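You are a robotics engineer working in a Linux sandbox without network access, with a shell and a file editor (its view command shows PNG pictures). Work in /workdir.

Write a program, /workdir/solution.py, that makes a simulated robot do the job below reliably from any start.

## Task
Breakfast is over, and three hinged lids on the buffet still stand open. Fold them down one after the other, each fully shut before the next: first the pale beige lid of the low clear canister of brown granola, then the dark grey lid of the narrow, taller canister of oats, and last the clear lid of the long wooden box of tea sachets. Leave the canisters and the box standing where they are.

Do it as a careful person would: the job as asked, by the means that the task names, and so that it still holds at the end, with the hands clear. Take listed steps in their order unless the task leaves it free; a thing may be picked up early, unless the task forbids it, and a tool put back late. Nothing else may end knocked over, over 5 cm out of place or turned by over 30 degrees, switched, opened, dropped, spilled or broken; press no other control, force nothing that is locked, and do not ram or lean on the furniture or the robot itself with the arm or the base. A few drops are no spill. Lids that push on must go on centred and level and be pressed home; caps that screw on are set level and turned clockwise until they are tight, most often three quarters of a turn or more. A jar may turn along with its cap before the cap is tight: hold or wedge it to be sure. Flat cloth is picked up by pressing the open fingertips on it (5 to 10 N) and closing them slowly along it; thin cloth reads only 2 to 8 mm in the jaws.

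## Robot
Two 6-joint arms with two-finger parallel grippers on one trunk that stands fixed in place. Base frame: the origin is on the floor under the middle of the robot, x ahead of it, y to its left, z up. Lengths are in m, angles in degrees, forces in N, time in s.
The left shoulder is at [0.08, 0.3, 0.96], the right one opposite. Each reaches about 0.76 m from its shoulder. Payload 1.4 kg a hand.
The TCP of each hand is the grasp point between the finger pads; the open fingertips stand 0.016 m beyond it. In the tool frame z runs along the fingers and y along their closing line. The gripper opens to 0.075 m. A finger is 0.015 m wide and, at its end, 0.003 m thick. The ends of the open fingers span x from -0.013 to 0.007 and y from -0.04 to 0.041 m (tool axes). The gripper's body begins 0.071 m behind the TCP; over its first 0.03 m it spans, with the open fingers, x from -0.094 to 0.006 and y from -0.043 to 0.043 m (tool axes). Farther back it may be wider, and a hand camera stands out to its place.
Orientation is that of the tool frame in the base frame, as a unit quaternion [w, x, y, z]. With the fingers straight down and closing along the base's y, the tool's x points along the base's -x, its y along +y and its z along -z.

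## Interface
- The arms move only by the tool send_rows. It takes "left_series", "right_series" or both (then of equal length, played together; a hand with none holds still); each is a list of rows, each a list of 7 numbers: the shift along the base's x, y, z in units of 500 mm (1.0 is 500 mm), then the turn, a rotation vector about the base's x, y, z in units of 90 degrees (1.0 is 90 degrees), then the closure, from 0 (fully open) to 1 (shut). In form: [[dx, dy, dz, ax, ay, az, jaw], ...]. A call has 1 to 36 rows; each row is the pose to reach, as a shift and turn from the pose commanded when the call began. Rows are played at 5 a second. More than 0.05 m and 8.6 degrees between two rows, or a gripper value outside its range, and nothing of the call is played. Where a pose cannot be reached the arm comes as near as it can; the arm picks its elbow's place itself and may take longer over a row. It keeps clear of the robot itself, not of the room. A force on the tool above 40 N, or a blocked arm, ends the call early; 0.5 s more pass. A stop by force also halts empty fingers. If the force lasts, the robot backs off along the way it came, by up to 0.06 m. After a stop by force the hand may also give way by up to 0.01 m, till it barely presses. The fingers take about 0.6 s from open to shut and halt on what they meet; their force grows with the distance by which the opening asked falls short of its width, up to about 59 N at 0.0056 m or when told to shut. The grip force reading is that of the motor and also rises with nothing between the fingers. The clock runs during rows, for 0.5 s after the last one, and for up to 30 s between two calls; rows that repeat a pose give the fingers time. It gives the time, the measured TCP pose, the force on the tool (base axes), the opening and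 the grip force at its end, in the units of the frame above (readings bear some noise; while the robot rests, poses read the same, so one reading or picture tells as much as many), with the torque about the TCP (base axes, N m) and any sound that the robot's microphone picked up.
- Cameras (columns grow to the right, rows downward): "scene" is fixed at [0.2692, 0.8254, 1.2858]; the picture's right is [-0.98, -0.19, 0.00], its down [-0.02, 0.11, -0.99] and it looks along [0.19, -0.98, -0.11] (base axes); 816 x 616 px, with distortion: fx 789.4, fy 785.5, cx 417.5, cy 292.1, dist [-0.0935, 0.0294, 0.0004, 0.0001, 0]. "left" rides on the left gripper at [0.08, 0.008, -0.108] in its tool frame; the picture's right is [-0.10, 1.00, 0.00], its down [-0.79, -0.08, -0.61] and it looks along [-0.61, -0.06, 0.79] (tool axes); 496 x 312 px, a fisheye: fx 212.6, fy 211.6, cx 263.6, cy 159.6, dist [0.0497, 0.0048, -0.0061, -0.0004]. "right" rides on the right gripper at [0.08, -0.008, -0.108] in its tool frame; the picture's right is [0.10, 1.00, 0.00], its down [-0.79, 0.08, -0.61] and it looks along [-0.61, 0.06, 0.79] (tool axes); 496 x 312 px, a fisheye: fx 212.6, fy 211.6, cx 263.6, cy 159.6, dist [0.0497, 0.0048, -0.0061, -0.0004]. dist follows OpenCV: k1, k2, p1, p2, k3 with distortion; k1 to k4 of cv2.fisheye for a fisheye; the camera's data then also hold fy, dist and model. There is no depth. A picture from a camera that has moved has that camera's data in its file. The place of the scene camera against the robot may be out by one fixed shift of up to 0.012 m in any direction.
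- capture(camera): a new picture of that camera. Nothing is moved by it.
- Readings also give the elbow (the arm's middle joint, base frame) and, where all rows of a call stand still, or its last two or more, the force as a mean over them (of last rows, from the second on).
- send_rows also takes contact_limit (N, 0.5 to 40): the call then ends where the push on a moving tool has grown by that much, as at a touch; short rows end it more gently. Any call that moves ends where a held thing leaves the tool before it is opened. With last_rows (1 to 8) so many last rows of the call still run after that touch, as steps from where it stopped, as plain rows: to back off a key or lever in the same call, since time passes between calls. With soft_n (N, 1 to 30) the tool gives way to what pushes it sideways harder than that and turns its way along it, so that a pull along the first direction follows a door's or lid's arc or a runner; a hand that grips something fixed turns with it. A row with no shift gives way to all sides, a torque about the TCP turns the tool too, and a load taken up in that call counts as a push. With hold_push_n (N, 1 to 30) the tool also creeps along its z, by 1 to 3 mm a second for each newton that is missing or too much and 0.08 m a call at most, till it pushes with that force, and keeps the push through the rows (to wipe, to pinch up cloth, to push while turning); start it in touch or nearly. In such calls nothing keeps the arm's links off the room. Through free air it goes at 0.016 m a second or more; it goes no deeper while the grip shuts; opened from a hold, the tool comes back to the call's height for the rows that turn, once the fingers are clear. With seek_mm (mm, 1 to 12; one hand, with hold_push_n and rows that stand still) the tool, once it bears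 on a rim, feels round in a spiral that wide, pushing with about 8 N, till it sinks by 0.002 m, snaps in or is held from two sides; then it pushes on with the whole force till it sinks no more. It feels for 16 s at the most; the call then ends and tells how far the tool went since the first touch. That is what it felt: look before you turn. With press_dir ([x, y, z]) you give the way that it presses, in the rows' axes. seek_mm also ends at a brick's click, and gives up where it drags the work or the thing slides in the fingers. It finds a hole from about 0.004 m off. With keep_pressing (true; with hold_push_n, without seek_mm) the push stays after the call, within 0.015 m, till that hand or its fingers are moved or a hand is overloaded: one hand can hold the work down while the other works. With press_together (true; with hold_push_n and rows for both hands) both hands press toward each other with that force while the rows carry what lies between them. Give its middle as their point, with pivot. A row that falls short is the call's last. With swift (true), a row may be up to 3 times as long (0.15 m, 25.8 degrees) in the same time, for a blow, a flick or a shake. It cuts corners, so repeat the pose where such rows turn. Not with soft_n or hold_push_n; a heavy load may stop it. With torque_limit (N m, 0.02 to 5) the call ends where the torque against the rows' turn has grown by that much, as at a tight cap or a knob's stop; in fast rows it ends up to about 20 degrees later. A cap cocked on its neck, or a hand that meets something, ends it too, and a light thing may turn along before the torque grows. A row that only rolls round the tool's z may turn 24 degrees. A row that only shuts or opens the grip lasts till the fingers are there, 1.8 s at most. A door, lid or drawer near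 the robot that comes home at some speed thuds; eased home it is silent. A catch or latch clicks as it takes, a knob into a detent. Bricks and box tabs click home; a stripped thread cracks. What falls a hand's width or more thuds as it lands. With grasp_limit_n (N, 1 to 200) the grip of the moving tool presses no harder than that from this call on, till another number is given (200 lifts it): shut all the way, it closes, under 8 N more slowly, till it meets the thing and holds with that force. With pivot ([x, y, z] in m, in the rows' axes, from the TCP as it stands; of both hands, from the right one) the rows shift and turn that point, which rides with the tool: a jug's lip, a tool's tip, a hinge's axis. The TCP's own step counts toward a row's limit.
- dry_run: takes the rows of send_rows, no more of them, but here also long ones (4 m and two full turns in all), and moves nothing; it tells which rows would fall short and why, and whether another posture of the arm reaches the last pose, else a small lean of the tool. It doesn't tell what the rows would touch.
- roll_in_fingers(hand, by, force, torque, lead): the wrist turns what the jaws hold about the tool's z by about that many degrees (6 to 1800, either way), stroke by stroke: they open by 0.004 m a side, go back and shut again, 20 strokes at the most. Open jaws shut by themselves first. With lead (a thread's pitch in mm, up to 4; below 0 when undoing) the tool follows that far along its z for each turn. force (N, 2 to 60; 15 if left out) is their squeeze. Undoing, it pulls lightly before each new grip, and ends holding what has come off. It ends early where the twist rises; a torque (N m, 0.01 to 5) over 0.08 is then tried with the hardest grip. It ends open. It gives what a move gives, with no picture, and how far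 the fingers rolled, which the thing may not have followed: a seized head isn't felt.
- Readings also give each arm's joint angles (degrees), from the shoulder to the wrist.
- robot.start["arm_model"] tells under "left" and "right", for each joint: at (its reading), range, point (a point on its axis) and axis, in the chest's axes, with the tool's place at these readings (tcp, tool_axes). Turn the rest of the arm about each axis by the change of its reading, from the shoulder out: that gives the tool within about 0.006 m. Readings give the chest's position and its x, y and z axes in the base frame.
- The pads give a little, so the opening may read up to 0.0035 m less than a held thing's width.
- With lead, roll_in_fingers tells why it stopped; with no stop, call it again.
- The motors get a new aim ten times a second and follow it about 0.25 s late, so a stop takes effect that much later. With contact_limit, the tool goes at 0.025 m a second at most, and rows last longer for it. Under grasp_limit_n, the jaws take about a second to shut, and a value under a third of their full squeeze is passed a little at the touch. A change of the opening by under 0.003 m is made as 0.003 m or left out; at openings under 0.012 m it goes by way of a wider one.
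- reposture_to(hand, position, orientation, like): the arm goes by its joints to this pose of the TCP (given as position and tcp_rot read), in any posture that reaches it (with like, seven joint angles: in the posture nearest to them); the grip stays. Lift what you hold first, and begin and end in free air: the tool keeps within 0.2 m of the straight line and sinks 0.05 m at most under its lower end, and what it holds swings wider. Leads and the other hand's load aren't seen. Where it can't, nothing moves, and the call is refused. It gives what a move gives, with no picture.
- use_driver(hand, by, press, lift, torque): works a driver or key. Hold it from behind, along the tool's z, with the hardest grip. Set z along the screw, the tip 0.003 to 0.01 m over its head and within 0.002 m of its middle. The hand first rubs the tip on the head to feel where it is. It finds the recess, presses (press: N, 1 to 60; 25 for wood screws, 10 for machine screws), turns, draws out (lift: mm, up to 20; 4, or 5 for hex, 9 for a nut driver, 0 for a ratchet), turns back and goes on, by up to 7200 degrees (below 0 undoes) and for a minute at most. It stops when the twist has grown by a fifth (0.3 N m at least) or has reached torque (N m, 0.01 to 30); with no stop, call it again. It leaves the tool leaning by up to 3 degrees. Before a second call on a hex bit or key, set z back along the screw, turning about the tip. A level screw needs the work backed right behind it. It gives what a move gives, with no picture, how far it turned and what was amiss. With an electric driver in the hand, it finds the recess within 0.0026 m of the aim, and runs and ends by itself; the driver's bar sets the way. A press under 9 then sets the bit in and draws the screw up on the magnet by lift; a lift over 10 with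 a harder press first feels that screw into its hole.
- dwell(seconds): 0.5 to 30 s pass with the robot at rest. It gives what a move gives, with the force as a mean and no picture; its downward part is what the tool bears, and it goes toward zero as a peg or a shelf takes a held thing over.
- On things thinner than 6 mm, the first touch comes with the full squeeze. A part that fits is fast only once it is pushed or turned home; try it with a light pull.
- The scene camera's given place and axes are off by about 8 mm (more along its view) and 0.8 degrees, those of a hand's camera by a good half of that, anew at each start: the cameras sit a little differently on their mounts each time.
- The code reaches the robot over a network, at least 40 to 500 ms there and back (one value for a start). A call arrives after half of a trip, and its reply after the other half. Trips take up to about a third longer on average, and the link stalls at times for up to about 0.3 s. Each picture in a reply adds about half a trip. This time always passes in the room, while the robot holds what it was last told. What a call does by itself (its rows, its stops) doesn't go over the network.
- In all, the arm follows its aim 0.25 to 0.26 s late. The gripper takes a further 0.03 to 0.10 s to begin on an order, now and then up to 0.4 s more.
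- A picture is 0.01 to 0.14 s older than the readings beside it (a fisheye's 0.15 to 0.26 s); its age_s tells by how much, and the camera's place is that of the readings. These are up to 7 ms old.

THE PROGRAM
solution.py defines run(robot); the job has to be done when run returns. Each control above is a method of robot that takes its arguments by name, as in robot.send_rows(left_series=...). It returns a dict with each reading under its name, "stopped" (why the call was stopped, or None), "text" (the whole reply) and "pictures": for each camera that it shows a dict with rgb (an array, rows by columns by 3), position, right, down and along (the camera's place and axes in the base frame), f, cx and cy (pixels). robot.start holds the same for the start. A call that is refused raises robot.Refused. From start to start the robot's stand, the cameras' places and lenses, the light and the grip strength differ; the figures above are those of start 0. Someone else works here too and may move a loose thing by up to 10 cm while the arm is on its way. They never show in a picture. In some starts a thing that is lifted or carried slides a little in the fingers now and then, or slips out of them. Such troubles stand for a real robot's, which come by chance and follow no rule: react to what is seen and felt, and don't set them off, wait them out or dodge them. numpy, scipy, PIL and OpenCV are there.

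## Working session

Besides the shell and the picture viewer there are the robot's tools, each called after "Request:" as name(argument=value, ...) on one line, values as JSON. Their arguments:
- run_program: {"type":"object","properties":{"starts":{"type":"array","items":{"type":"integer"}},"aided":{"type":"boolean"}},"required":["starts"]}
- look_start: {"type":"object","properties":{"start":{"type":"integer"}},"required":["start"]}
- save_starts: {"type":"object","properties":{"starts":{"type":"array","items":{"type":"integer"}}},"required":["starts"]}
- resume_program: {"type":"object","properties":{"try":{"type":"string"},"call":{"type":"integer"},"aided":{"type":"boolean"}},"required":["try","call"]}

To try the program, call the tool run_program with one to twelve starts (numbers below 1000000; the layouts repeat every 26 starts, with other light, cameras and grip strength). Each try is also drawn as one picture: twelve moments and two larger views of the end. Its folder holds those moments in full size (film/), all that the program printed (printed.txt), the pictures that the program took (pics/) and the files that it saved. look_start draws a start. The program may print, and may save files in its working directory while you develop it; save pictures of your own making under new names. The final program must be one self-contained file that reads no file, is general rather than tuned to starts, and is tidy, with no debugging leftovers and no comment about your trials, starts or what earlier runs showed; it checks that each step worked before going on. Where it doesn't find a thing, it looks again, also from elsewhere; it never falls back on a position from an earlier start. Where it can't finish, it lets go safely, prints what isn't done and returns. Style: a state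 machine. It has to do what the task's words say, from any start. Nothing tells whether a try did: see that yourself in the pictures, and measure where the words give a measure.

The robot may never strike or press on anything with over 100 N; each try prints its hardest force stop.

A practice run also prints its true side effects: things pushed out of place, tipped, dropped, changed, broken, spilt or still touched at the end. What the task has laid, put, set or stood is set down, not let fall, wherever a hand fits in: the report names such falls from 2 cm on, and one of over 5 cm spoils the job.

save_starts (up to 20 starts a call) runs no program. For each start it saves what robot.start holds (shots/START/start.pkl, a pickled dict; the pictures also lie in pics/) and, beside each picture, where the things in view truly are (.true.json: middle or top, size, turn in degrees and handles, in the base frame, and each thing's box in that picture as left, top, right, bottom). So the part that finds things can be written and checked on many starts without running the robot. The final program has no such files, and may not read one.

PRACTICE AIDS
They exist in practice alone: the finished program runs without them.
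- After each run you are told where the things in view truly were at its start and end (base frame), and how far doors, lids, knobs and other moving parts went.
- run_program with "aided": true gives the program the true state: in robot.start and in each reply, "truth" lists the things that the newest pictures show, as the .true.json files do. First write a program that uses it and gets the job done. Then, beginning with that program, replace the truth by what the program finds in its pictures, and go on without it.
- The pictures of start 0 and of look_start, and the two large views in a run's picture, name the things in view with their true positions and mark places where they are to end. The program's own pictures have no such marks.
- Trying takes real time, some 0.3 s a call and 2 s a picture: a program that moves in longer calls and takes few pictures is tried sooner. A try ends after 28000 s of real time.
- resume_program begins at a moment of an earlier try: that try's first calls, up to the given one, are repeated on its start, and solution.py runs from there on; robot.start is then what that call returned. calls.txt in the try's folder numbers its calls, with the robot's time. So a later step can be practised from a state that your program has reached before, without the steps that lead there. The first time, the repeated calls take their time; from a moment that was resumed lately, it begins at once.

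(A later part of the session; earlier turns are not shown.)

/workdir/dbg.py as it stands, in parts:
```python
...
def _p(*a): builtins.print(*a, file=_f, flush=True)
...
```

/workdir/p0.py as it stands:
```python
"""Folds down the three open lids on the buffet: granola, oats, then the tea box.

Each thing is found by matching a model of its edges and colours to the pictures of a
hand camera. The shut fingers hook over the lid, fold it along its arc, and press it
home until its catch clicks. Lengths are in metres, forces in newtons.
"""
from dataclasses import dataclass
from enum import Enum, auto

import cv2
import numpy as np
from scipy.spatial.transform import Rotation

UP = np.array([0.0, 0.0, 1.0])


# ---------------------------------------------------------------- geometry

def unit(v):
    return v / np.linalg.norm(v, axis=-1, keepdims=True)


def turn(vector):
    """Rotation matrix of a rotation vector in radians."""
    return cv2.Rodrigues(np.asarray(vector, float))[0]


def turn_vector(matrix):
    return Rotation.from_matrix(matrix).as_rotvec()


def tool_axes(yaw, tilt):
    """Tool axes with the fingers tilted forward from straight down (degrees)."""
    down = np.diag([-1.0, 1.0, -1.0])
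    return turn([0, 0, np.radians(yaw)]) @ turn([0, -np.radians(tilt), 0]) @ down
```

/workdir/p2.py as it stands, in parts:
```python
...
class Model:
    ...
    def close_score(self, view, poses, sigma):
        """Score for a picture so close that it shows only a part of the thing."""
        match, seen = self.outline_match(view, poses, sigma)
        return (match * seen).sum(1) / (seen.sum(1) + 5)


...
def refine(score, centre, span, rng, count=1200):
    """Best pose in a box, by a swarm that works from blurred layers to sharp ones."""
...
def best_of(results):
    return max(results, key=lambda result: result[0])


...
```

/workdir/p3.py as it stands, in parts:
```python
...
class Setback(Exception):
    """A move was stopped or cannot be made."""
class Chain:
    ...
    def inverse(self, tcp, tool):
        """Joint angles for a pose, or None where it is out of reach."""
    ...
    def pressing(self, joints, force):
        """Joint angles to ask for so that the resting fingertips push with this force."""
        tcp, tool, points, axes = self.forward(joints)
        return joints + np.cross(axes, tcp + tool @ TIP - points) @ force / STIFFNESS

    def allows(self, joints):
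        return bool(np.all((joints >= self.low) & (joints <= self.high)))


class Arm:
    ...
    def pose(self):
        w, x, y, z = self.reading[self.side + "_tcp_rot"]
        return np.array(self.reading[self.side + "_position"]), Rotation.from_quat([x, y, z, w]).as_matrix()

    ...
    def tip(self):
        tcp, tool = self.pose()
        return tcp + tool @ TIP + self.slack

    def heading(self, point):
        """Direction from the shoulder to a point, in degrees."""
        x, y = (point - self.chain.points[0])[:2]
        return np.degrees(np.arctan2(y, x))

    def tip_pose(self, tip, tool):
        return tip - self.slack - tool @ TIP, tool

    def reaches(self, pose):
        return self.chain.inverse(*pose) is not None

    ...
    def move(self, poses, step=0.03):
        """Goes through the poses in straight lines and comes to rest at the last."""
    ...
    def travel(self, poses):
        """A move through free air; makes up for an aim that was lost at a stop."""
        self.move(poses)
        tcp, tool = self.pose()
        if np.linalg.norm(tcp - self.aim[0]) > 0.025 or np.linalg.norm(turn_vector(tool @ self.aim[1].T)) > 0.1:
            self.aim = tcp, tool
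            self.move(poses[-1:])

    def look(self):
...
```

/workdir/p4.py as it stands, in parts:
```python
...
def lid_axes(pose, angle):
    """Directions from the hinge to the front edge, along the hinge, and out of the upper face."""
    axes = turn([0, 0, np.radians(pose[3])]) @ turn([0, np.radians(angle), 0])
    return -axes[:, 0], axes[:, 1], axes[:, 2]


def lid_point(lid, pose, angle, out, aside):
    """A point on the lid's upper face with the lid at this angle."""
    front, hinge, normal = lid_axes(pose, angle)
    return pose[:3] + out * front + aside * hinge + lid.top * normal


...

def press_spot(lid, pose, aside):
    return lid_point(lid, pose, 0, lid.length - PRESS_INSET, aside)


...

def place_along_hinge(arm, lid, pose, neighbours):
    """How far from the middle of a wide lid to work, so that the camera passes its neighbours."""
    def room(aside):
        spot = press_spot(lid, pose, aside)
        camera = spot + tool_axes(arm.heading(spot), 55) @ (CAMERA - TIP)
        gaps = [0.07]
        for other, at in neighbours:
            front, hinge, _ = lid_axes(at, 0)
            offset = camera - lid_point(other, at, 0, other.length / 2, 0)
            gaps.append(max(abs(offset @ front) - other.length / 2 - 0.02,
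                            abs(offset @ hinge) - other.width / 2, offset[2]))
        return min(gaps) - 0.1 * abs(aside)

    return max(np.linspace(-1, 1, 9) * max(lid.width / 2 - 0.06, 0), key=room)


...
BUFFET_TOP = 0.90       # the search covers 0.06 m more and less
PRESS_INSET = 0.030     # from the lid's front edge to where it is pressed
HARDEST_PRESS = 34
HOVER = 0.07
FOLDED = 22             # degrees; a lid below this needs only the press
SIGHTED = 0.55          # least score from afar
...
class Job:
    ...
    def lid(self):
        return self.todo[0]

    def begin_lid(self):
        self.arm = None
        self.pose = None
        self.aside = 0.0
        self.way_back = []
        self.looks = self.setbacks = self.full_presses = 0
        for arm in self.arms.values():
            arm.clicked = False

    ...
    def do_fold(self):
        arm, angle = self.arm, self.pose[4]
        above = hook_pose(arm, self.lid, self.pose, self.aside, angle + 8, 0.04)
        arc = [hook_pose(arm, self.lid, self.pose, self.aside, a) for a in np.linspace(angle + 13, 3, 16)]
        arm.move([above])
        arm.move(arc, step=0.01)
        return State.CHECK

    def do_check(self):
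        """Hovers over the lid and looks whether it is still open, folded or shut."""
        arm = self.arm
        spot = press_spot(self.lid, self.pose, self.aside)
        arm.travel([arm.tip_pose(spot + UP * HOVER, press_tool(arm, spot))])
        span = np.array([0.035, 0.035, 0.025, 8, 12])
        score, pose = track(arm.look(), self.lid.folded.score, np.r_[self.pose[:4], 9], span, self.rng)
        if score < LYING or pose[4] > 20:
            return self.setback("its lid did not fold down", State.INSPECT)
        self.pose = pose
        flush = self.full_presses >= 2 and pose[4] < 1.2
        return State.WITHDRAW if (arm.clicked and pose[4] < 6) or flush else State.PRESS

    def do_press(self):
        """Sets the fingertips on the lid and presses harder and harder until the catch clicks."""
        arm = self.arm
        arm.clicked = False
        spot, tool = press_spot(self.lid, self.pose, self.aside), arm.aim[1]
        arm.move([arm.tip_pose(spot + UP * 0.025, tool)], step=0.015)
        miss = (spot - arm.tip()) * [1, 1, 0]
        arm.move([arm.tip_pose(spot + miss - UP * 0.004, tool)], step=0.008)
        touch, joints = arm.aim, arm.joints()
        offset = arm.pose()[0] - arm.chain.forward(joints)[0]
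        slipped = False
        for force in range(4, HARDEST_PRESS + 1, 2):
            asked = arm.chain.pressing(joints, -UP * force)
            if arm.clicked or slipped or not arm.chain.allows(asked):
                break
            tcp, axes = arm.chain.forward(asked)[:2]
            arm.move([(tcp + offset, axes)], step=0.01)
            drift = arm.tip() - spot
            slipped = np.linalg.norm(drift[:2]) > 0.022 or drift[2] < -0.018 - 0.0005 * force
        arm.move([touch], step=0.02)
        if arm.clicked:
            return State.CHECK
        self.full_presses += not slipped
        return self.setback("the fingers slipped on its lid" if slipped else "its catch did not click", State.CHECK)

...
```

Request:
run_program(starts=[21,1,3], aided=true)

```text
start 21: the program ran to its end; ended at 144 s after 72 calls; force stops 0; side effects: none; picture: runs/010_start21/film.png
truly, at the start (base frame, m): granola canister lid middle [0.545, 0.13, 1.051], turned to 95.0 degrees (shut 0.0, open 150.0); oats canister lid middle [0.575, -0.01, 1.165], turned to 70.0 degrees (shut 0.0, open 150.0); tea box lid middle [0.692, 0.125, 1.022], turned to 65.0 degrees (shut 0.0, open 100.0); napkin wad middle [0.434, -0.144, 0.983], turned -90.0 degrees; pineapple slice middle [0.509, 0.406, 0.913], turned -93.0 degrees; napkin holder middle [0.434, -0.118, 0.97], turned -90.0 degrees; pineapple slice middle [0.514, 0.396, 0.932], turned 95.0 degrees; napkin wad middle [0.434, -0.127, 0.98], turned -90.0 degrees; granola canister middle [0.46, 0.13, 0.938], turned -90.0 degrees; napkin wad middle [0.434, -0.109, 0.977], turned -90.0 degrees; serving board middle [0.553, -0.309, 0.92], turned -90.0 degrees; napkin wad middle [0.434, -0.092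, 0.974], turned -90.0 degrees; cheese slice middle [0.399, -0.541, 0.924], turned 40.0 degrees; cheese slice middle [0.397, -0.543, 0.915], turned -38.0 degrees; cheese slice middle [0.41, -0.546, 0.912], turned -64.0 degrees; pineapple slice middle [0.563, 0.395, 0.913], turned -92.0 degrees
truly, at the end (base frame, m): granola canister lid middle [0.458, 0.13, 0.981], turned to -0.0 degrees (shut 0.0, open 150.0); oats canister lid middle [0.527, -0.01, 1.107], turned to -0.0 degrees (shut 0.0, open 150.0); tea box lid middle [0.664, 0.125, 0.98], turned to -0.0 degrees (shut 0.0, open 100.0); napkin wad middle [0.434, -0.144, 0.983], turned -90.0 degrees; napkin wad middle [0.434, -0.127, 0.98], turned -90.0 degrees; napkin wad middle [0.434, -0.109, 0.977], turned -90.0 degrees; napkin wad middle [0.434, -0.092, 0.974], turned -90.0 degrees; napkin holder middle [0.434, -0.118, 0.97], turned -90.0 degrees; granola canister middle [0.46, 0.13, 0.938], turned -90.0 degrees; pineapple slice middle [0.514, 0.396, 0.932], turned 95.0 degrees; pineapple slice middle [0.509, 0.406, 0.913], turned -93.0 degrees; pineapple slice middle [0.561, 0.393, 0.951], turned -90.0 degrees; oats canister middle [0.53, -0.01, 1.001], turned -90.0 degrees; sugar sachet middle [0.579, -0.099, 0.972], turned -89.0 degrees; serving board middle [0.553, -0.309, 0.92], turned -90.0 degrees; sugar sachet middle [0.579, -0.099, 0.967], turned -90.0 degrees
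truly, parts that move: granola canister lid turns from 0 (shut) to 150 (open) degrees: 95 at the start, -0 to 95 on the way, -0 at the end; oats canister lid turns from 0 (shut) to 150 (open) degrees: 70 at the start, -0 to 70 on the way, -0 at the end; tea box lid turns from 0 (shut) to 100 (open) degrees: 65 at the start, -0 to 65 on the way, -0 at the end
RA 
FI 130 IN 118 AP 79 79 FO CH 76 PR CH 85 WI 
FI 90 IN 89 AP 63 63 FO CH 84 PR CH 76 WI 
FI 70 IN 96 AP 72 72 FO CH 95 PR CH 83 WI

start 1: the program ran to its end; ended at 163 s after 75 calls; force stops 0; side effects: none; picture: runs/010_start1/film.png
truly, at the start (base frame, m): granola canister lid middle [0.595, 0.08, 1.051], turned to 95.0 degrees (shut 0.0, open 150.0); oats canister lid middle [0.625, -0.06, 1.165], turned to 70.0 degrees (shut 0.0, open 150.0); tea box lid middle [0.742, 0.075, 1.022], turned to 65.0 degrees (shut 0.0, open 100.0); napkin wad middle [0.484, -0.194, 0.983], turned -90.0 degrees; napkin holder middle [0.484, -0.168, 0.97], turned -90.0 degrees; napkin wad middle [0.484, -0.177, 0.98], turned -90.0 degrees; napkin wad middle [0.484, -0.159, 0.977], turned -90.0 degrees; napkin wad middle [0.484, -0.142, 0.974], turned -90.0 degrees; pineapple slice middle [0.559, 0.356, 0.913], turned -93.0 degrees; pineapple slice middle [0.564, 0.346, 0.932], turned 95.0 degrees; pineapple slice middle [0.553, 0.446, 0.951], turned -89.0 degrees; pineapple slice middle [0.555, 0.457, 0.913], turned -88.0 degrees; granola canister middle [0.51, 0.08, 0.938], turned -90.0 degrees; serving board middle [0.603, -0.359, 0.92], turned -90.0 degrees; pineapple slice middle [0.56, 0.458, 0.932], turned -85.0 degrees; pineapple slice middle [0.613, 0.345, 0.913], turned -92.0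 degrees
truly, at the end (base frame, m): granola canister lid middle [0.508, 0.08, 0.981], turned to -0.0 degrees (shut 0.0, open 150.0); oats canister lid middle [0.578, -0.06, 1.107], turned to -0.0 degrees (shut 0.0, open 150.0); tea box lid middle [0.714, 0.075, 0.98], turned to -0.0 degrees (shut 0.0, open 100.0); napkin wad middle [0.484, -0.194, 0.983], turned -90.0 degrees; napkin wad middle [0.484, -0.177, 0.98], turned -90.0 degrees; napkin wad middle [0.484, -0.159, 0.977], turned -90.0 degrees; napkin wad middle [0.484, -0.142, 0.974], turned -90.0 degrees; napkin holder middle [0.484, -0.168, 0.97], turned -90.0 degrees; oats canister middle [0.58, -0.06, 1.001], turned -90.0 degrees; granola canister middle [0.51, 0.08, 0.938], turned -90.0 degrees; sugar sachet middle [0.629, -0.149, 0.972], turned -89.0 degrees; pineapple slice middle [0.564, 0.346, 0.932], turned 95.0 degrees; sugar sachet middle [0.629, -0.149, 0.967], turned -90.0 degrees; sugar sachet middle [0.629, -0.149, 0.962], turned -89.0 degrees; pineapple slice middle [0.559, 0.356, 0.913], turned -93.0 degrees
truly, parts that move: granola canister lid turns from 0 (shut) to 150 (open) degrees: 95 at the start, -0 to 95 on the way, -0 at the end; oats canister lid turns from 0 (shut) to 150 (open) degrees: 70 at the start, -0 to 70 on the way, -0 at the end; tea box lid turns from 0 (shut) to 100 (open) degrees: 65 at the start, -0 to 65 on the way, -0 at the end
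RA 
FI 137 IN 126 AP 85 85 FO CH 81 PR CH 93 WI 
FI 89 IN 86 AP 78 78 FO CH 85 PR CH 76 WI 
FI 67 IN 95 AP 67 68 FO CH 73 PR !a move ended early (stopped in row 5 (left hand): the arm was blocked (hand on something outside); the commanded pose is now the measured one) RE IN 93 AP 44 44 FO CH 64 WI

start 3: the program ran to its end; ended at 129 s after 62 calls; force stops 0; side effects: none; picture: runs/010_start3/film.png
truly, at the start (base frame, m): granola canister lid middle [0.545, 0.18, 1.051], turned to 95.0 degrees (shut 0.0, open 150.0); oats canister lid middle [0.575, 0.04, 1.165], turned to 70.0 degrees (shut 0.0, open 150.0); tea box lid middle [0.692, 0.175, 1.022], turned to 65.0 degrees (shut 0.0, open 100.0); granola canister middle [0.46, 0.18, 0.938], turned -90.0 degrees; cheese slice middle [0.397, -0.493, 0.915], turned -38.0 degrees; cheese slice middle [0.399, -0.491, 0.924], turned 40.0 degrees; cheese slice middle [0.41, -0.496, 0.912], turned -64.0 degrees; cheese slice middle [0.411, -0.5, 0.921], turned 14.0 degrees; cheese slice middle [0.399, -0.511, 0.927], turned 66.0 degrees; cheese slice middle [0.401, -0.513, 0.918], turned -12.0 degrees; cheese slice middle [0.403, -0.513, 0.909], turned -90.0 degrees; cheese platter middle [0.458, -0.496, 0.908], turned -90.0 degrees; serving board middle [0.553, -0.259, 0.92], turned -90.0 degrees; cream cheese tub middle [0.518, -0.436, 0.943], turned -75.0 degrees; pineapple slice middle [0.509, 0.456, 0.913], turned -93.0 degrees; pineapple slice middle [0.514, 0.446, 0.932], turned 95.0 degrees
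truly, at the end (base frame, m): granola canister lid middle [0.458, 0.18, 0.981], turned to -0.0 degrees (shut 0.0, open 150.0); oats canister lid middle [0.527, 0.04, 1.107], turned to -0.0 degrees (shut 0.0, open 150.0); tea box lid middle [0.664, 0.175, 0.98], turned to -0.0 degrees (shut 0.0, open 100.0); napkin wad middle [0.434, -0.094, 0.983], turned -90.0 degrees; napkin wad middle [0.434, -0.077, 0.98], turned -90.0 degrees; napkin wad middle [0.434, -0.059, 0.977], turned -90.0 degrees; napkin wad middle [0.434, -0.042, 0.974], turned -90.0 degrees; granola canister middle [0.46, 0.18, 0.938], turned -90.0 degrees; napkin holder middle [0.434, -0.068, 0.97], turned -90.0 degrees; oats canister middle [0.53, 0.04, 1.001], turned -90.0 degrees; cream cheese tub lid middle [0.518, -0.436, 0.981], turned -75.0 degrees; serving board middle [0.553, -0.259, 0.92], turned -90.0 degrees; cheese slice middle [0.399, -0.491, 0.924], turned 40.0 degrees; cheese slice middle [0.397, -0.493, 0.915], turned -38.0 degrees; cheese slice middle [0.411, -0.5, 0.921], turned 14.0 degrees; cheese slice middle [0.399, -0.511, 0.927], turned 66.0 degrees
truly, parts that move: granola canister lid turns from 0 (shut) to 150 (open) degrees: 95 at the start, -0 to 95 on the way, -0 at the end; oats canister lid turns from 0 (shut) to 150 (open) degrees: 70 at the start, -0 to 70 on the way, -0 at the end; tea box lid turns from 0 (shut) to 100 (open) degrees: 65 at the start, -0 to 65 on the way, -0 at the end
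RA 
FI 132 IN 123 AP 71 71 FO CH 80 PR CH 84 WI 
FI 81 IN 84 AP 68 68 FO CH 83 PR CH 83 WI 
FI 67 IN 92 AP 67 67 FO CH 86 PR CH 73 WI
```

```bash
cd /workdir && sed -n '/^tfind/,$p' runs/010_start1/out.txt | cut -c1-235; grep -A12 press runs/010_start21/out.txt | cut -c1-200
```

```text
tfind
    l t 91.4 cmd [0.28 0.23 1.22] tilt 47 err [ 1. -0. -2.] tip [0.287 0.226 1.203] F [-0.83, 0.11, -5.1] None [] gran=-0.0 oats=-0.0 tea =65.0
    lean [-1.8 -0.1  0. ] slack [ 0. -1.  2.]
     search 0.67 [ 0.764  0.052  0.976 -2.449 62.039] shift [114.  52.  -3.]
tinspect
    l t 96.9 cmd [0.556 0.158 1.129] tilt 47 err [-2. -2.  4.] tip [0.561 0.153 1.12 ] F [-6.75, 1.33, -5.49] None [] gran=-0.0 oats=-0.0 tea =65.0
    lean [-1.7  0.2  0. ] slack [-0. -1.  1.]
     search 0.95 [ 0.766  0.065  0.975 -3.673 62.688] shift [ 3. 13. -1.]
tapproach
    l t 101.7 cmd [0.673 0.193 1.11 ] tilt 82 err [-2. -1. 11.] tip [0.687 0.189 1.113] F [-1.79, 0.14, 2.08] None [] gran=-0.0 oats=-0.0 tea =65.0
    lean [-2.7  0.3  0. ] slack [0. 3. 1.]
     track 0.67 [ 0.764  0.08   0.98  -2.673 62.688] shift [-2. 15.  6.]
     track 0.68 [ 0.764  0.08   0.98  -2.596 62.688] shift [-2. 15.  6.]
tfold
    l t 107.5 cmd [0.758 0.189 1.116] tilt 82 err [-2. -1. 12.] tip [0.771 0.188 1.12 ] F [-6.56, 0.66, -1.7] None [] gran=-0.0 oats=-0.0 tea =65.0
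    l t 112.4 cmd [0.694 0.194 1.002] tilt 52 err [-0.  1.  7.] tip [0.703 0.196 0.994] F [-8.07, 1.11, -1.86] None [] gran=-0.0 oats=-0.0 tea =11.6
tcheck
    l t 114.1 cmd [0.698 0.195 1.067] tilt 62 err [ 1.  0. -9.] tip [0.71  0.196 1.045] F [8.28, -1.15, 2.55] None [] gran=-0.0 oats=-0.0 tea =11.2
    lean [-2.1  0.5  0. ] slack [ 0.  0. -0.]
     track 0.73 [ 0.765  0.073  0.978 -2.496 11.612] shift [ 0. -7. -3.]
tpress
    l t 117.5 cmd [0.698 0.19  1.02 ] tilt 62 err [  0.   2. -10.] tip [0.708 0.19  0.996] F [8.37, -0.67, 1.09] None [] gran=-0.0 oats=-0.0 tea =11.2
    l t 119.4 cmd [0.698 0.188 0.991] tilt 62 err [5. 2. 4.] tip [0.714 0.188 0.982] F [9.26, -0.85, 2.57] None [] gran=-0.0 oats=-0.0 tea =2.6
    l t 121.4 cmd [0.686 0.193 0.95 ] tilt 55 err [15. -2. 43.] tip [0.712 0.189 0.979] F [-6.74, 1.62, 1.78] None [] gran=-0.0 oats=-0.0 tea =2.4
    l t 123.0 cmd [0.676 0.194 0.929] tilt 51 err [25. -4. 63.] tip [0.712 0.189 0.978] F [-0.2, 0.17, 5.54] None [] gran=-0.0 oats=-0.0 tea =2.3
    l t 124.7 cmd [0.666 0.196 0.908] tilt 47 err [36. -5. 83.] tip [0.712 0.189 0.977] F [-2.31, 0.08, 7.09] None [] gran=-0.0 oats=-0.0 tea =2.2
    l t 126.3 cmd [0.654 0.198 0.888] tilt 44 err [ 47.  -7. 101.] tip [0.711 0.189 0.976] F [-0.56, 0.07, 8.92] None [] gran=-0.0 oats=-0.0 tea =2.1
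    l t 127.9 cmd [0.641 0.2   0.869] tilt 40 err [ 60. -10. 118.] tip [0.712 0.189 0.974] F [2.03, 0.15, 11.48] None [] gran=-0.0 oats=-0.0 tea =2.0
    l t 129.6 cmd [0.628 0.203 0.852] tilt 36 err [ 73. -12. 135.] tip [0.711 0.189 0.973] F [-1.4, 0.57, 11.72] None [] gran=-0.0 oats=-0.0 tea =1.9
    l t 131.2 cmd [0.614 0.205 0.835] tilt 32 err [ 87. -14. 151.] tip [0.711 0.189 0.972] F [0.02, 0.11, 14.51] None [] gran=-0.0 oats=-0.0 tea =1.8
    l t 132.8 cmd [0.599 0.208 0.819] tilt 28 err [101. -16. 163.] tip [0.711 0.19  0.968] F [1.54, -0.27, 16.89] None [] gran=-0.0 oats=-0.0 tea =1.7
    l t 134.5 cmd [0.584 0.21  0.805] tilt 24 err [116. -19. 176.] tip [0.71  0.19  0.967] F [-0.02, 0.13, 18.21] None [] gran=-0.0 oats=-0.0 tea =1.6
    l t 136.6 cmd [0.568 0.213 0.791] tilt 20 err [139. -23. 208.] tip [0.718 0.189 0.986] F [-0.2, -0.07, 19.37] stopped in row 5 (left hand): the arm was blocked (hand on something outside); the commanded pose is now the measured one
SETBACK a move ended early (stopped in row 5 (left hand): the arm was blocked (hand on something outside); the commanded pose is now the measured one)
trecover
    l t 138.2 cmd [0.68  0.195 1.062] tilt 65 err [ -7.   1. -33.] tip [0.683 0.194 1.014] F [-0.87, 0.66, -3.29] None [] gran=-0.0 oats=-0.0 tea =-0.0
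    l t 139.7 cmd [0.68  0.195 1.062] tilt 65 err [-0. -1.  0.] tip [0.691 0.192 1.049] F [-0.75, 0.12, -2.52] None [] gran=-0.0 oats=-0.0 tea =-0.0
tinspect
    l t 141.7 cmd [0.555 0.174 1.131] tilt 47 err [-1.  2. 13.] tip [0.562 0.174 1.128] F [-4.98, 1.15, -4.2] None [] gran=-0.0 oats=-0.0 tea =-0.0
    lean [-1.7  0.1  0. ] slack [-0. -1.  1.]
     search 0.93 [ 0.767  0.058  0.973 -3.742 27.218] shift [  2. -15.  -4.]
tapproach
    l t 145.6 cmd [0.626 0.19  1.071] tilt 66 err [ 1. -1. 10.] tip [0.638 0.186 1.069] F [4.92, -1.54, 2.38] None [] gran=-0.0 oats=-0.0 tea =-0.0
    lean [-2.4  0.4  0. ] slack [0. 1. 0.]
     track 0.44 [ 0.771  0.062  0.976 -2.915 27.218] shift [4. 4. 3.]
     track 0.44 [ 0.764  0.071  0.978 -2.001 27.218] shift [-2. 13.  4.]
tfold
    l t 150.5 cmd [0.708 0.182 1.075] tilt 64 err [-3. -2. 23.] tip [0.717 0.178 1.085] F [-3.18, 0.01, -0.68] None [] gran=-0.0 oats=-0.0 tea =-0.0
    l t 155.3 cmd [0.693 0.186 1.   ] tilt 52 err [-1. -1. 15.] tip [0.701 0.184 1.   ] F [2.34, -0.41, 1.19] None [] gran=-0.0 oats=-0.0 tea =-0.0
tcheck
    l t 157.1 cmd [0.697 0.186 1.065] tilt 60 err [-0. -0. 14.] tip [0.707 0.185 1.066] F [-3.13, 0.33, -1.06] None [] gran=-0.0 oats=-0.0 tea =-0.0
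    lean [-2.2  0.4  0. ] slack [0. 0. 0.]
     track 0.64 [ 0.763  0.073  0.978 -2.612 -0.055] shift [-1.  2.  1.]
twithdraw
    l t 162.6 cmd [0.28 0.23 1.22] tilt 52 err [ 1. -1. 12.] tip [0.289 0.227 1.217] F [0.56, 1.32, -1.71] None [] gran=-0.0 oats=-0.0 tea =-0.0
The lid of the tea box is shut.
SUM RA FI 137 IN 126 AP 85 85 FO CH 81 PR CH 93 WI FI 89 IN 86 AP 78 78 FO CH 85 PR CH 76 WI FI 67 IN 95 AP 67 68 FO CH 73 PR !a move ended early (stopped in row 5 (left hand): the arm was blocked (hand on something outside); the comma
gpress
    l t 32.8 cmd [0.416 0.123 1.037] tilt 24 err [ 2.  0. -3.] tip [0.409 0.128 1.004] F [6.48, -2.39, 3.27] None [] gran=9.2 oats=70.0 tea =65.0
    l t 34.6 cmd [0.415 0.123 1.008] tilt 24 err [ 1.  0. 10.] tip [0.408 0.128 0.988] F [3.3, -1.65, 7.24] None [] gran=2.1 oats=70.0 tea =65.0
    l t 35.8 cmd [0.409 0.127 1.005] tilt 22 err [ 7. -4. 13.] tip [0.408 0.128 0.988] F [0.91, -0.14, 4.11] None [] gran=2.2 oats=70.0 tea =65.0
    l t 37.0 cmd [0.405 0.129 0.998] tilt 20 err [11. -6. 19.] tip [0.408 0.128 0.988] F [-0.63, 0.76, 4.44] None [] gran=2.1 oats=70.0 tea =65.0
    l t 38.1 cmd [0.401 0.131 0.992] tilt 18 err [15. -7. 24.] tip [0.407 0.128 0.987] F [-1.3, 0.53, 6.09] None [] gran=2.0 oats=70.0 tea =65.0
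    l t 39.3 cmd [0.397 0.133 0.986] tilt 17 err [18. -9. 29.] tip [0.407 0.128 0.986] F [0.07, 0.25, 8.13] None [] gran=1.8 oats=70.0 tea =65.0
    l t 40.5 cmd [0.393 0.135 0.981] tilt 15 err [ 22. -11.  34.] tip [0.407 0.128 0.985] F [0.46, -0.23, 9.61] None [] gran=1.4 oats=70.0 tea =65.0
    l t 41.7 cmd [0.389 0.137 0.975] tilt 13 err [ 25. -14.  36.] tip [0.405 0.128 0.981] F [0.85, -0.4, 11.37] None ['heard: click'] gran=-0.0 oats=70.0 tea =65.0
    l t 43.3 cmd [0.415 0.123 1.008] tilt 24 err [1. 0. 6.] tip [0.408 0.128 0.984] F [4.46, -1.4, 5.67] None [] gran=-0.0 oats=70.0 tea =65.0
gcheck
    l t 44.9 cmd [0.416 0.123 1.082] tilt 22 err [-0.  2.  2.] tip [0.407 0.129 1.055] F [-6.27, 2.84, -5.12] None [] gran=-0.0 oats=70.0 tea =65.0
    lean [2.9 5.6 0. ] slack [ -9.   5. -12.]
--
opress
    r t 74.3 cmd [ 0.487 -0.021  1.146] tilt 56 err [ 2.  0. -5.] tip [ 0.497 -0.016  1.132] F [6.99, 3.41, 5.69] None [] gran=-0.0 oats=2.5 tea =65.0
    r t 76.1 cmd [ 0.485 -0.022  1.117] tilt 56 err [4. 1. 4.] tip [ 0.497 -0.015  1.113] F [6.38, 3.33, 5.38] None [] gran=-0.0 oats=2.5 tea =65.0
    r t 77.9 cmd [ 0.479 -0.027  1.088] tilt 50 err [11.  7. 32.] tip [ 0.498 -0.015  1.111] F [3.87, 2.03, 6.61] None [] gran=-0.0 oats=2.2 tea =65.0
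    r t 79.3 cmd [ 0.473 -0.031  1.072] tilt 47 err [17. 10. 47.] tip [ 0.497 -0.015  1.11 ] F [0.31, 0.19, 5.2] None [] gran=-0.0 oats=2.0 tea =65.0
    r t 80.7 cmd [ 0.466 -0.035  1.057] tilt 43 err [22. 14. 61.] tip [ 0.497 -0.016  1.109] F [-1.67, -0.99, 5.5] None [] gran=-0.0 oats=1.8 tea =65.0
    r t 82.1 cmd [ 0.459 -0.04   1.042] tilt 40 err [29. 18. 74.] tip [ 0.496 -0.017  1.108] F [1.32, 0.58, 9.62] None [] gran=-0.0 oats=1.6 tea =65.0
    r t 83.5 cmd [ 0.451 -0.045  1.029] tilt 36 err [36. 23. 84.] tip [ 0.496 -0.017  1.104] F [0.95, 0.5, 11.46] None ['heard: click'] gran=-0.0 oats=-0.0 tea =65.0
    r t 85.5 cmd [ 0.485 -0.022  1.117] tilt 56 err [3. 1. 0.] tip [ 0.496 -0.016  1.109] F [-2.14, -1.76, -3.26] None [] gran=-0.0 oats=-0.0 tea =65.0
ocheck
    r t 87.2 cmd [ 0.487 -0.022  1.191] tilt 56 err [-1. -1.  6.] tip [ 0.494 -0.017  1.189] F [-2.27, -1.36, -1.3] None [] gran=-0.0 oats=-0.0 tea =65.0
    lean [ 2.  -1.7  0. ] slack [0. 0. 6.]
     track 0.76 [ 0.584 -0.013  1.103  3.93   0.529] shift [-6.  0.  2.]
--
tpress
    l t 117.9 cmd [0.655 0.243 1.044] tilt 52 err [ 0. -2. -3.] tip [0.66  0.241 1.01 ] F [6.35, -0.65, 2.85] None [] gran=-0.0 oats=-0.0 tea =2.6
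    l t 119.7 cmd [0.655 0.244 1.015] tilt 52 err [ 6. -4.  8.] tip [0.667 0.24  0.992] F [7.3, -1.44, 3.64] None [] gran=-0.0 oats=-0.0 tea =2.6
    l t 121.5 cmd [0.646 0.242 0.986] tilt 47 err [16. -2. 35.] tip [0.667 0.239 0.99 ] F [0.56, 0.24, 4.29] None [] gran=-0.0 oats=-0.0 tea =2.5
    l t 122.8 cmd [0.637 0.243 0.968] tilt 43 err [22. -3. 51.] tip [0.664 0.24  0.989] F [-1.5, 0.04, 5.28] None [] gran=-0.0 oats=-0.0 tea =2.4
    l t 124.2 cmd [0.628 0.244 0.952] tilt 40 err [31. -4. 67.] tip [0.664 0.24  0.988] F [-1.52, 0.25, 6.98] None [] gran=-0.0 oats=-0.0 tea =2.3
    l t 125.6 cmd [0.618 0.245 0.936] tilt 36 err [41. -5. 81.] tip [0.664 0.24  0.986] F [2.47, -0.35, 10.33] None [] gran=-0.0 oats=-0.0 tea =2.2
    l t 127.0 cmd [0.607 0.246 0.921] tilt 33 err [49. -6. 95.] tip [0.661 0.24  0.984] F [-1.81, 0.22, 10.44] None [] gran=-0.0 oats=-0.0 tea =2.1
    l t 128.4 cmd [0.596 0.247 0.906] tilt 29 err [ 59.  -7. 108.] tip [0.66  0.24  0.983] F [-0.67, -0.1, 13.09] None [] gran=-0.0 oats=-0.0 tea =2.0
    l t 129.8 cmd [0.584 0.248 0.893] tilt 26 err [ 71.  -8. 120.] tip [0.66  0.24  0.982] F [0.87, -0.26, 15.78] None [] gran=-0.0 oats=-0.0 tea =1.9
    l t 131.2 cmd [0.572 0.249 0.88 ] tilt 22 err [ 81.  -9. 130.] tip [0.658 0.24  0.979] F [-1.17, 0.12, 16.72] None [] gran=-0.0 oats=-0.0 tea =1.8
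    l t 132.6 cmd [0.559 0.251 0.868] tilt 19 err [ 91.  -9. 140.] tip [0.655 0.241 0.977] F [-0.44, -0.3, 18.78] None [] gran=-0.0 oats=-0.0 tea =1.7
    l t 133.9 cmd [0.547 0.252 0.857] tilt 15 err [103. -11. 148.] tip [0.654 0.24  0.974] F [-1.25, 0.11, 19.68] None ['heard: click'] gran=-0.0 oats=-0.0 tea =-0.0
```

View /workdir/runs/010_start1/film.png

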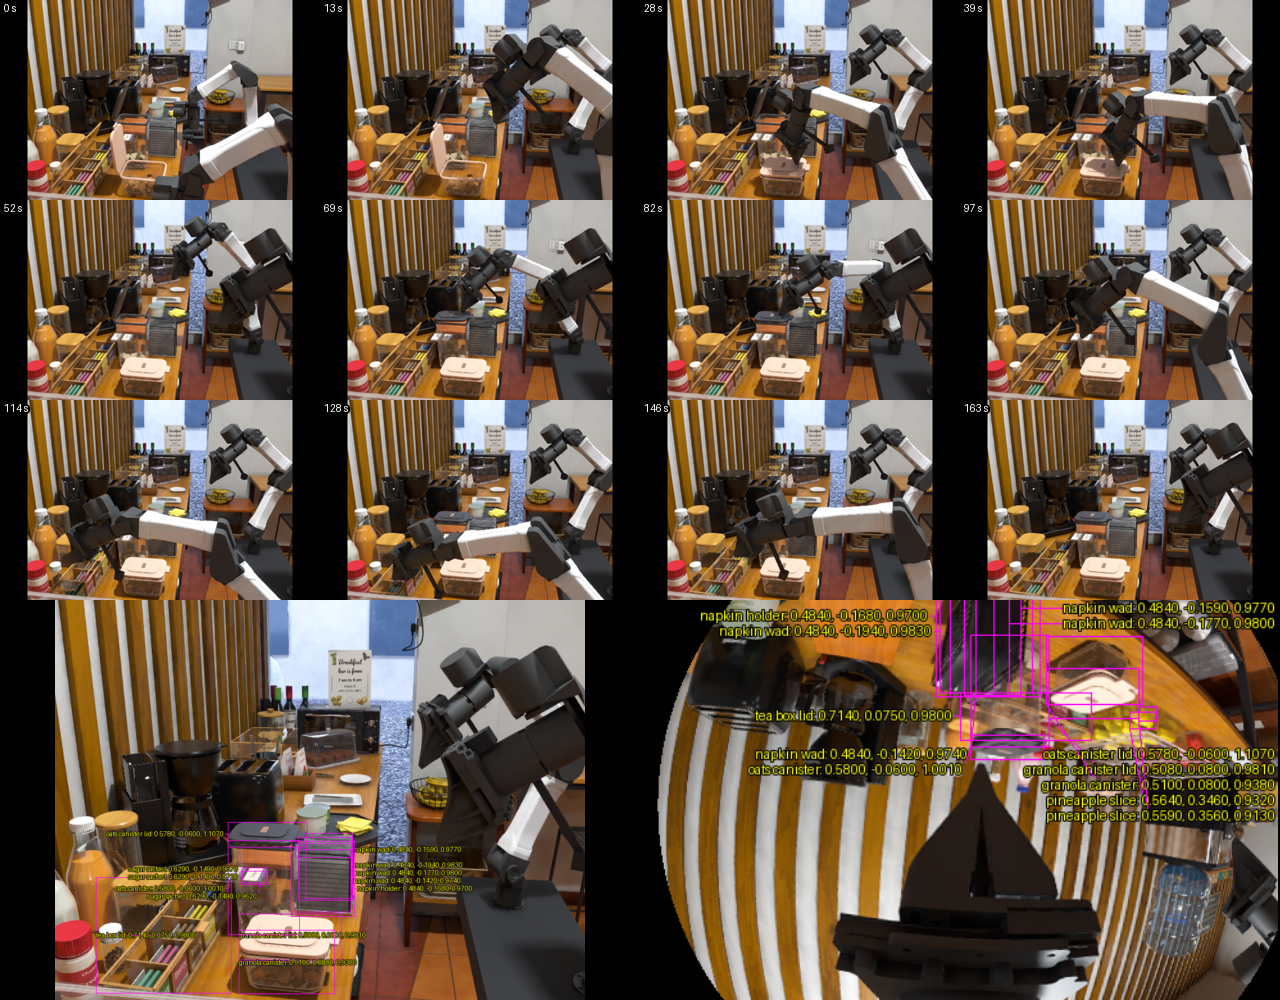

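```bash
cd /workdir && python - <<'EOF'
s=open('p4.py').read()
a=s.index('def press_spot');b=s.index('def place_along_hinge')
s=s[:a]+'''def press_spot(lid, pose, aside, inset=0.022):
    return lid_point(lid, pose, 0, lid.length - inset, aside)


def hover_pose(arm, spot, tool):
    return arm.tip_pose(spot + UP * 0.035 - tool[:, 2] * 0.045, tool)


def press_tool(arm, spot):
    """The steepest tool axes that let the hand both hover over the spot and press it hard."""
    for tilt in range(16, 80, 2):
        tool = tool_axes(arm.heading(spot), tilt)
        joints = arm.chain.inverse(*arm.tip_pose(spot, tool))
        if (joints is not None and arm.chain.allows(arm.chain.pressing(joints, -UP * HARDEST_PRESS))
                and arm.reaches(arm.tip_pose(spot + UP * 0.02, tool)) and arm.reaches(hover_pose(arm, spot, tool))):
            return tool
    raise Setback("it cannot be pressed from here")


'''+s[b:]
s=s.replace("PRESS_INSET = 0.030     # from the lid's front edge to where it is pressed\n","").replace("HOVER = 0.07\n","").replace("HARDEST_PRESS = 34","HARDEST_PRESS = 30")
s=s.replace("arm.travel([arm.tip_pose(spot + UP * HOVER, press_tool(arm, spot))])","arm.travel([hover_pose(arm, spot, press_tool(arm, spot))])")
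s=s.replace("np.linspace(angle + 13, 3, 16)","np.linspace(angle + 13, -1, 16)")
s=s.replace('''        arm.move([arm.tip_pose(spot + UP * 0.025, tool)], step=0.015)
        miss = (spot - arm.tip()) * [1, 1, 0]
        arm.move([arm.tip_pose(spot + miss - UP * 0.004, tool)], step=0.008)
''','''        target, clear = spot, UP * (0.016 + self.lid.length * np.sin(np.radians(self.pose[4])))
        for _ in range(3):
            arm.move([arm.tip_pose(target + clear, tool), arm.tip_pose(target - UP * 0.004, tool)], step=0.008)
            miss = (spot - arm.tip()) * [1, 1, 0]
            if np.linalg.norm(miss) < 0.004:
                break
            target, clear = target + miss, UP * 0.02
''')
s=s.replace('''            drift = arm.tip() - spot
''','''            drift = arm.tip() - spot
            _probe(self, force)
''').replace("if arm.clicked or slipped or","if (arm.clicked and not _FULL) or slipped or").replace("        slipped = False\n","        slipped = False\n        _probe(self, 0)\n")
open('p4x.py','w').write(s)
open('p4.py','w').write(s.replace("            _probe(self, force)\n","").replace("        _probe(self, 0)\n","").replace("(arm.clicked and not _FULL)","arm.clicked"))
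EOF
cat > probe.py <<'EOF'
_FULL = True
def _probe(job, force):
    if force % 6: return
    arm = job.arm; keep = arm.slack.copy(); tag = _ST[0]; _ST[0] = tag + str(force)
    v = arm.look(); tip = arm.tip(); _ST[0] = tag
    c = np.r_[job.pose[:4], 1.2]
    m = job.lid.folded
    sc, p = best_of(refine(lambda P, s: m.close_score(v, P, s) - .05 * (np.linalg.norm(P[:, :3] - c[:3], axis=1) / .03) ** 2, c, np.array([.025, .025, .025, 6, 1.5]), job.rng) for _ in range(4))
    f, h, n = lid_axes(p, 0); d = tip - p[:3]; arm.slack = keep
    tool = arm.pose()[1]
    _p('PROBE', tag, force, 'score %.2f' % sc, 'inset %.0f aside %.0f height %.0f' % ((job.lid.length - d @ f) * 1e3, (d @ h - job.aside) * 1e3, (d @ n - job.lid.top) * 1e3),
       '| read inset %.0f z %.0f' % ((job.lid.length - (arm.tip() - job.pose[:3]) @ f) * 1e3, (arm.tip()[2] - job.pose[2] - job.lid.top) * 1e3),
       '| tilt read %.0f true %.0f' % (np.degrees(np.arccos(-tool[2, 2])), np.degrees(np.arccos(-(v.lean @ tool)[2, 2]))), 'cam z %.0f' % ((v.eye[2] - p[2]) * 1e3), 'F', arm.reading.get(arm.side + '_mean force'), 'dq', np.degrees(arm.joints()).round(0), arm.clicked)
EOF
cat p0.py p1.py p2.py p3.py p4x.py dbg.py probe.py > solution.py && python -m py_compile solution.py
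```

```text
(no output)
```

Request:
run_program(starts=[21,1], aided=true)

```text
start 21: the program ran to its end; ended at 287 s after 149 calls; force stops 0; side effects: none; picture: runs/011_start21/film.png
truly, at the start (base frame, m): granola canister lid middle [0.545, 0.13, 1.051], turned to 95.0 degrees (shut 0.0, open 150.0); oats canister lid middle [0.575, -0.01, 1.165], turned to 70.0 degrees (shut 0.0, open 150.0); tea box lid middle [0.692, 0.125, 1.022], turned to 65.0 degrees (shut 0.0, open 100.0); napkin wad middle [0.434, -0.144, 0.983], turned -90.0 degrees; pineapple slice middle [0.509, 0.406, 0.913], turned -93.0 degrees; napkin holder middle [0.434, -0.118, 0.97], turned -90.0 degrees; pineapple slice middle [0.514, 0.396, 0.932], turned 95.0 degrees; napkin wad middle [0.434, -0.127, 0.98], turned -90.0 degrees; granola canister middle [0.46, 0.13, 0.938], turned -90.0 degrees; napkin wad middle [0.434, -0.109, 0.977], turned -90.0 degrees; serving board middle [0.553, -0.309, 0.92], turned -90.0 degrees; napkin wad middle [0.434, -0.092, 0.974], turned -90.0 degrees; cheese slice middle [0.399, -0.541, 0.924], turned 40.0 degrees; cheese slice middle [0.397, -0.543, 0.915], turned -38.0 degrees; cheese slice middle [0.41, -0.546, 0.912], turned -64.0 degrees; pineapple slice middle [0.563, 0.395, 0.913], turned -92.0 degrees
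truly, at the end (base frame, m): granola canister lid middle [0.458, 0.13, 0.981], turned to -0.0 degrees (shut 0.0, open 150.0); oats canister lid middle [0.528, -0.01, 1.107], turned to -0.0 degrees (shut 0.0, open 150.0); tea box lid middle [0.664, 0.125, 0.982], turned to 2.6 degrees (shut 0.0, open 100.0); napkin wad middle [0.434, -0.144, 0.983], turned -90.0 degrees; napkin wad middle [0.434, -0.127, 0.98], turned -90.0 degrees; napkin wad middle [0.434, -0.109, 0.977], turned -90.0 degrees; napkin wad middle [0.434, -0.092, 0.974], turned -90.0 degrees; granola canister middle [0.46, 0.13, 0.938], turned -90.0 degrees; napkin holder middle [0.434, -0.118, 0.97], turned -90.0 degrees; pineapple slice middle [0.514, 0.396, 0.932], turned 95.0 degrees; pineapple slice middle [0.509, 0.406, 0.913], turned -93.0 degrees; pineapple slice middle [0.561, 0.393, 0.951], turned -90.0 degrees; oats canister middle [0.53, -0.01, 1.001], turned -90.0 degrees; sugar sachet middle [0.579, -0.099, 0.972], turned -89.0 degrees; pineapple slice middle [0.568, 0.394, 0.932], turned 98.0 degrees; pineapple slice middle [0.503, 0.496, 0.951], turned -89.0 degrees
truly, parts that move: granola canister lid turns from 0 (shut) to 150 (open) degrees: 95 at the start, -0 to 95 on the way, -0 at the end; oats canister lid turns from 0 (shut) to 150 (open) degrees: 70 at the start, -0 to 70 on the way, -0 at the end; tea box lid turns from 0 (shut) to 100 (open) degrees: 65 at the start, 2.4 to 65 on the way, 2.6 at the end
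Stopped at the tea box: a move ended early (out of reach).
Not shut: the lid of the tea box.
RA 
FI 129 IN 117 AP 79 79 FO CH 74 PR CH 85 WI 
FI 89 IN 89 AP 64 65 FO CH 91 PR !a move ended early (stopped in row 4 (right hand): the arm was blocked (hand on something outside); the commanded pose is now the measured one) RE IN 44 82 CH 89 WI 
FI 71 IN 97 AP 70 70 FO CH 101 PR !a move ended early (out of reach) RE IN 96 AP 49 49 FO CH 102 PR !a move ended early (out of reach) RE IN 100 AP 49 49 FO CH 101 PR !a move ended early (out of reach) RE IN 99 AP 49 49 FO CH 100 PR !a move ended early (out of reach) RE IN 97 AP 48 48 FO CH 102 PR !a move ended early (out of reach) RE IN 97 AP 49 49 FO CH 101 PR !a move ended early (out of reach) RE IN 98 AP 49 49 FO CH 101 PR !a move ended early (out of reach) GI

start 1: the program ran to its end; ended at 205 s after 107 calls; force stops 0; side effects: tea night tipped; tea night tipped; tea night tipped; tea night tipped; picture: runs/011_start1/film.png
truly, at the start (base frame, m): granola canister lid middle [0.595, 0.08, 1.051], turned to 95.0 degrees (shut 0.0, open 150.0); oats canister lid middle [0.625, -0.06, 1.165], turned to 70.0 degrees (shut 0.0, open 150.0); tea box lid middle [0.742, 0.075, 1.022], turned to 65.0 degrees (shut 0.0, open 100.0); napkin wad middle [0.484, -0.194, 0.983], turned -90.0 degrees; napkin holder middle [0.484, -0.168, 0.97], turned -90.0 degrees; napkin wad middle [0.484, -0.177, 0.98], turned -90.0 degrees; napkin wad middle [0.484, -0.159, 0.977], turned -90.0 degrees; napkin wad middle [0.484, -0.142, 0.974], turned -90.0 degrees; pineapple slice middle [0.559, 0.356, 0.913], turned -93.0 degrees; pineapple slice middle [0.564, 0.346, 0.932], turned 95.0 degrees; pineapple slice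 middle [0.553, 0.446, 0.951], turned -89.0 degrees; pineapple slice middle [0.555, 0.457, 0.913], turned -88.0 degrees; granola canister middle [0.51, 0.08, 0.938], turned -90.0 degrees; serving board middle [0.603, -0.359, 0.92], turned -90.0 degrees; pineapple slice middle [0.56, 0.458, 0.932], turned -85.0 degrees; pineapple slice middle [0.613, 0.345, 0.913], turned -92.0 degrees
truly, at the end (base frame, m): granola canister lid middle [0.508, 0.08, 0.981], turned to -0.0 degrees (shut 0.0, open 150.0); oats canister lid middle [0.613, -0.076, 1.107], turned to -0.0 degrees (shut 0.0, open 150.0); tea box lid middle [0.748, 0.074, 1.022], turned to 64.9 degrees (shut 0.0, open 100.0); napkin wad middle [0.484, -0.194, 0.983], turned -90.0 degrees; napkin wad middle [0.484, -0.177, 0.98], turned -90.0 degrees; napkin wad middle [0.484, -0.159, 0.977], turned -90.0 degrees; napkin wad middle [0.484, -0.142, 0.974], turned -90.0 degrees; napkin holder middle [0.484, -0.168, 0.97], turned -90.0 degrees; granola canister middle [0.51, 0.08, 0.938], turned -90.0 degrees; pineapple slice middle [0.564, 0.346, 0.932], turned 95.0 degrees; pineapple slice middle [0.559, 0.356, 0.913], turned -93.0 degrees; oats canister middle [0.615, -0.076, 1.001], turned -93.0 degrees; sugar sachet middle [0.631, -0.155, 0.972], turned -87.0 degrees; pineapple slice middle [0.553, 0.446, 0.951], turned -89.0 degrees; pineapple slice middle [0.611, 0.343, 0.951], turned -90.0 degrees; sugar sachet middle [0.631, -0.155, 0.967], turned -89.0 degrees
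truly, parts that move: granola canister lid turns from 0 (shut) to 150 (open) degrees: 95 at the start, -0 to 95 on the way, -0 at the end; oats canister lid turns from 0 (shut) to 150 (open) degrees: 70 at the start, -0 to 70 on the way, -0 at the end; tea box lid turns from 0 (shut) to 100 (open) degrees: 65 at the start, 64.9 to 65 on the way, 64.9 at the end
Stopped at the oats canister: it was not found.
Not shut: the lid of the oats canister, the lid of the tea box.
RA 
FI 137 IN 126 AP 85 85 FO CH 76 PR CH 85 WI 
FI 90 IN 81 AP 77 76 FO CH 84 PR !a move ended early (stopped in row 4 (right hand): the arm was blocked (hand on something outside); the commanded pose is now the measured one) RE IN 47 75 
FI 48 
FI 51 
FI 47 
FI 52 
FI 59 IN 51 49 
FI 56 IN 60 62 
FI 57 IN 51 51 
FI 45 
FI 47 
FI 52 
FI 49 
FI GI
```

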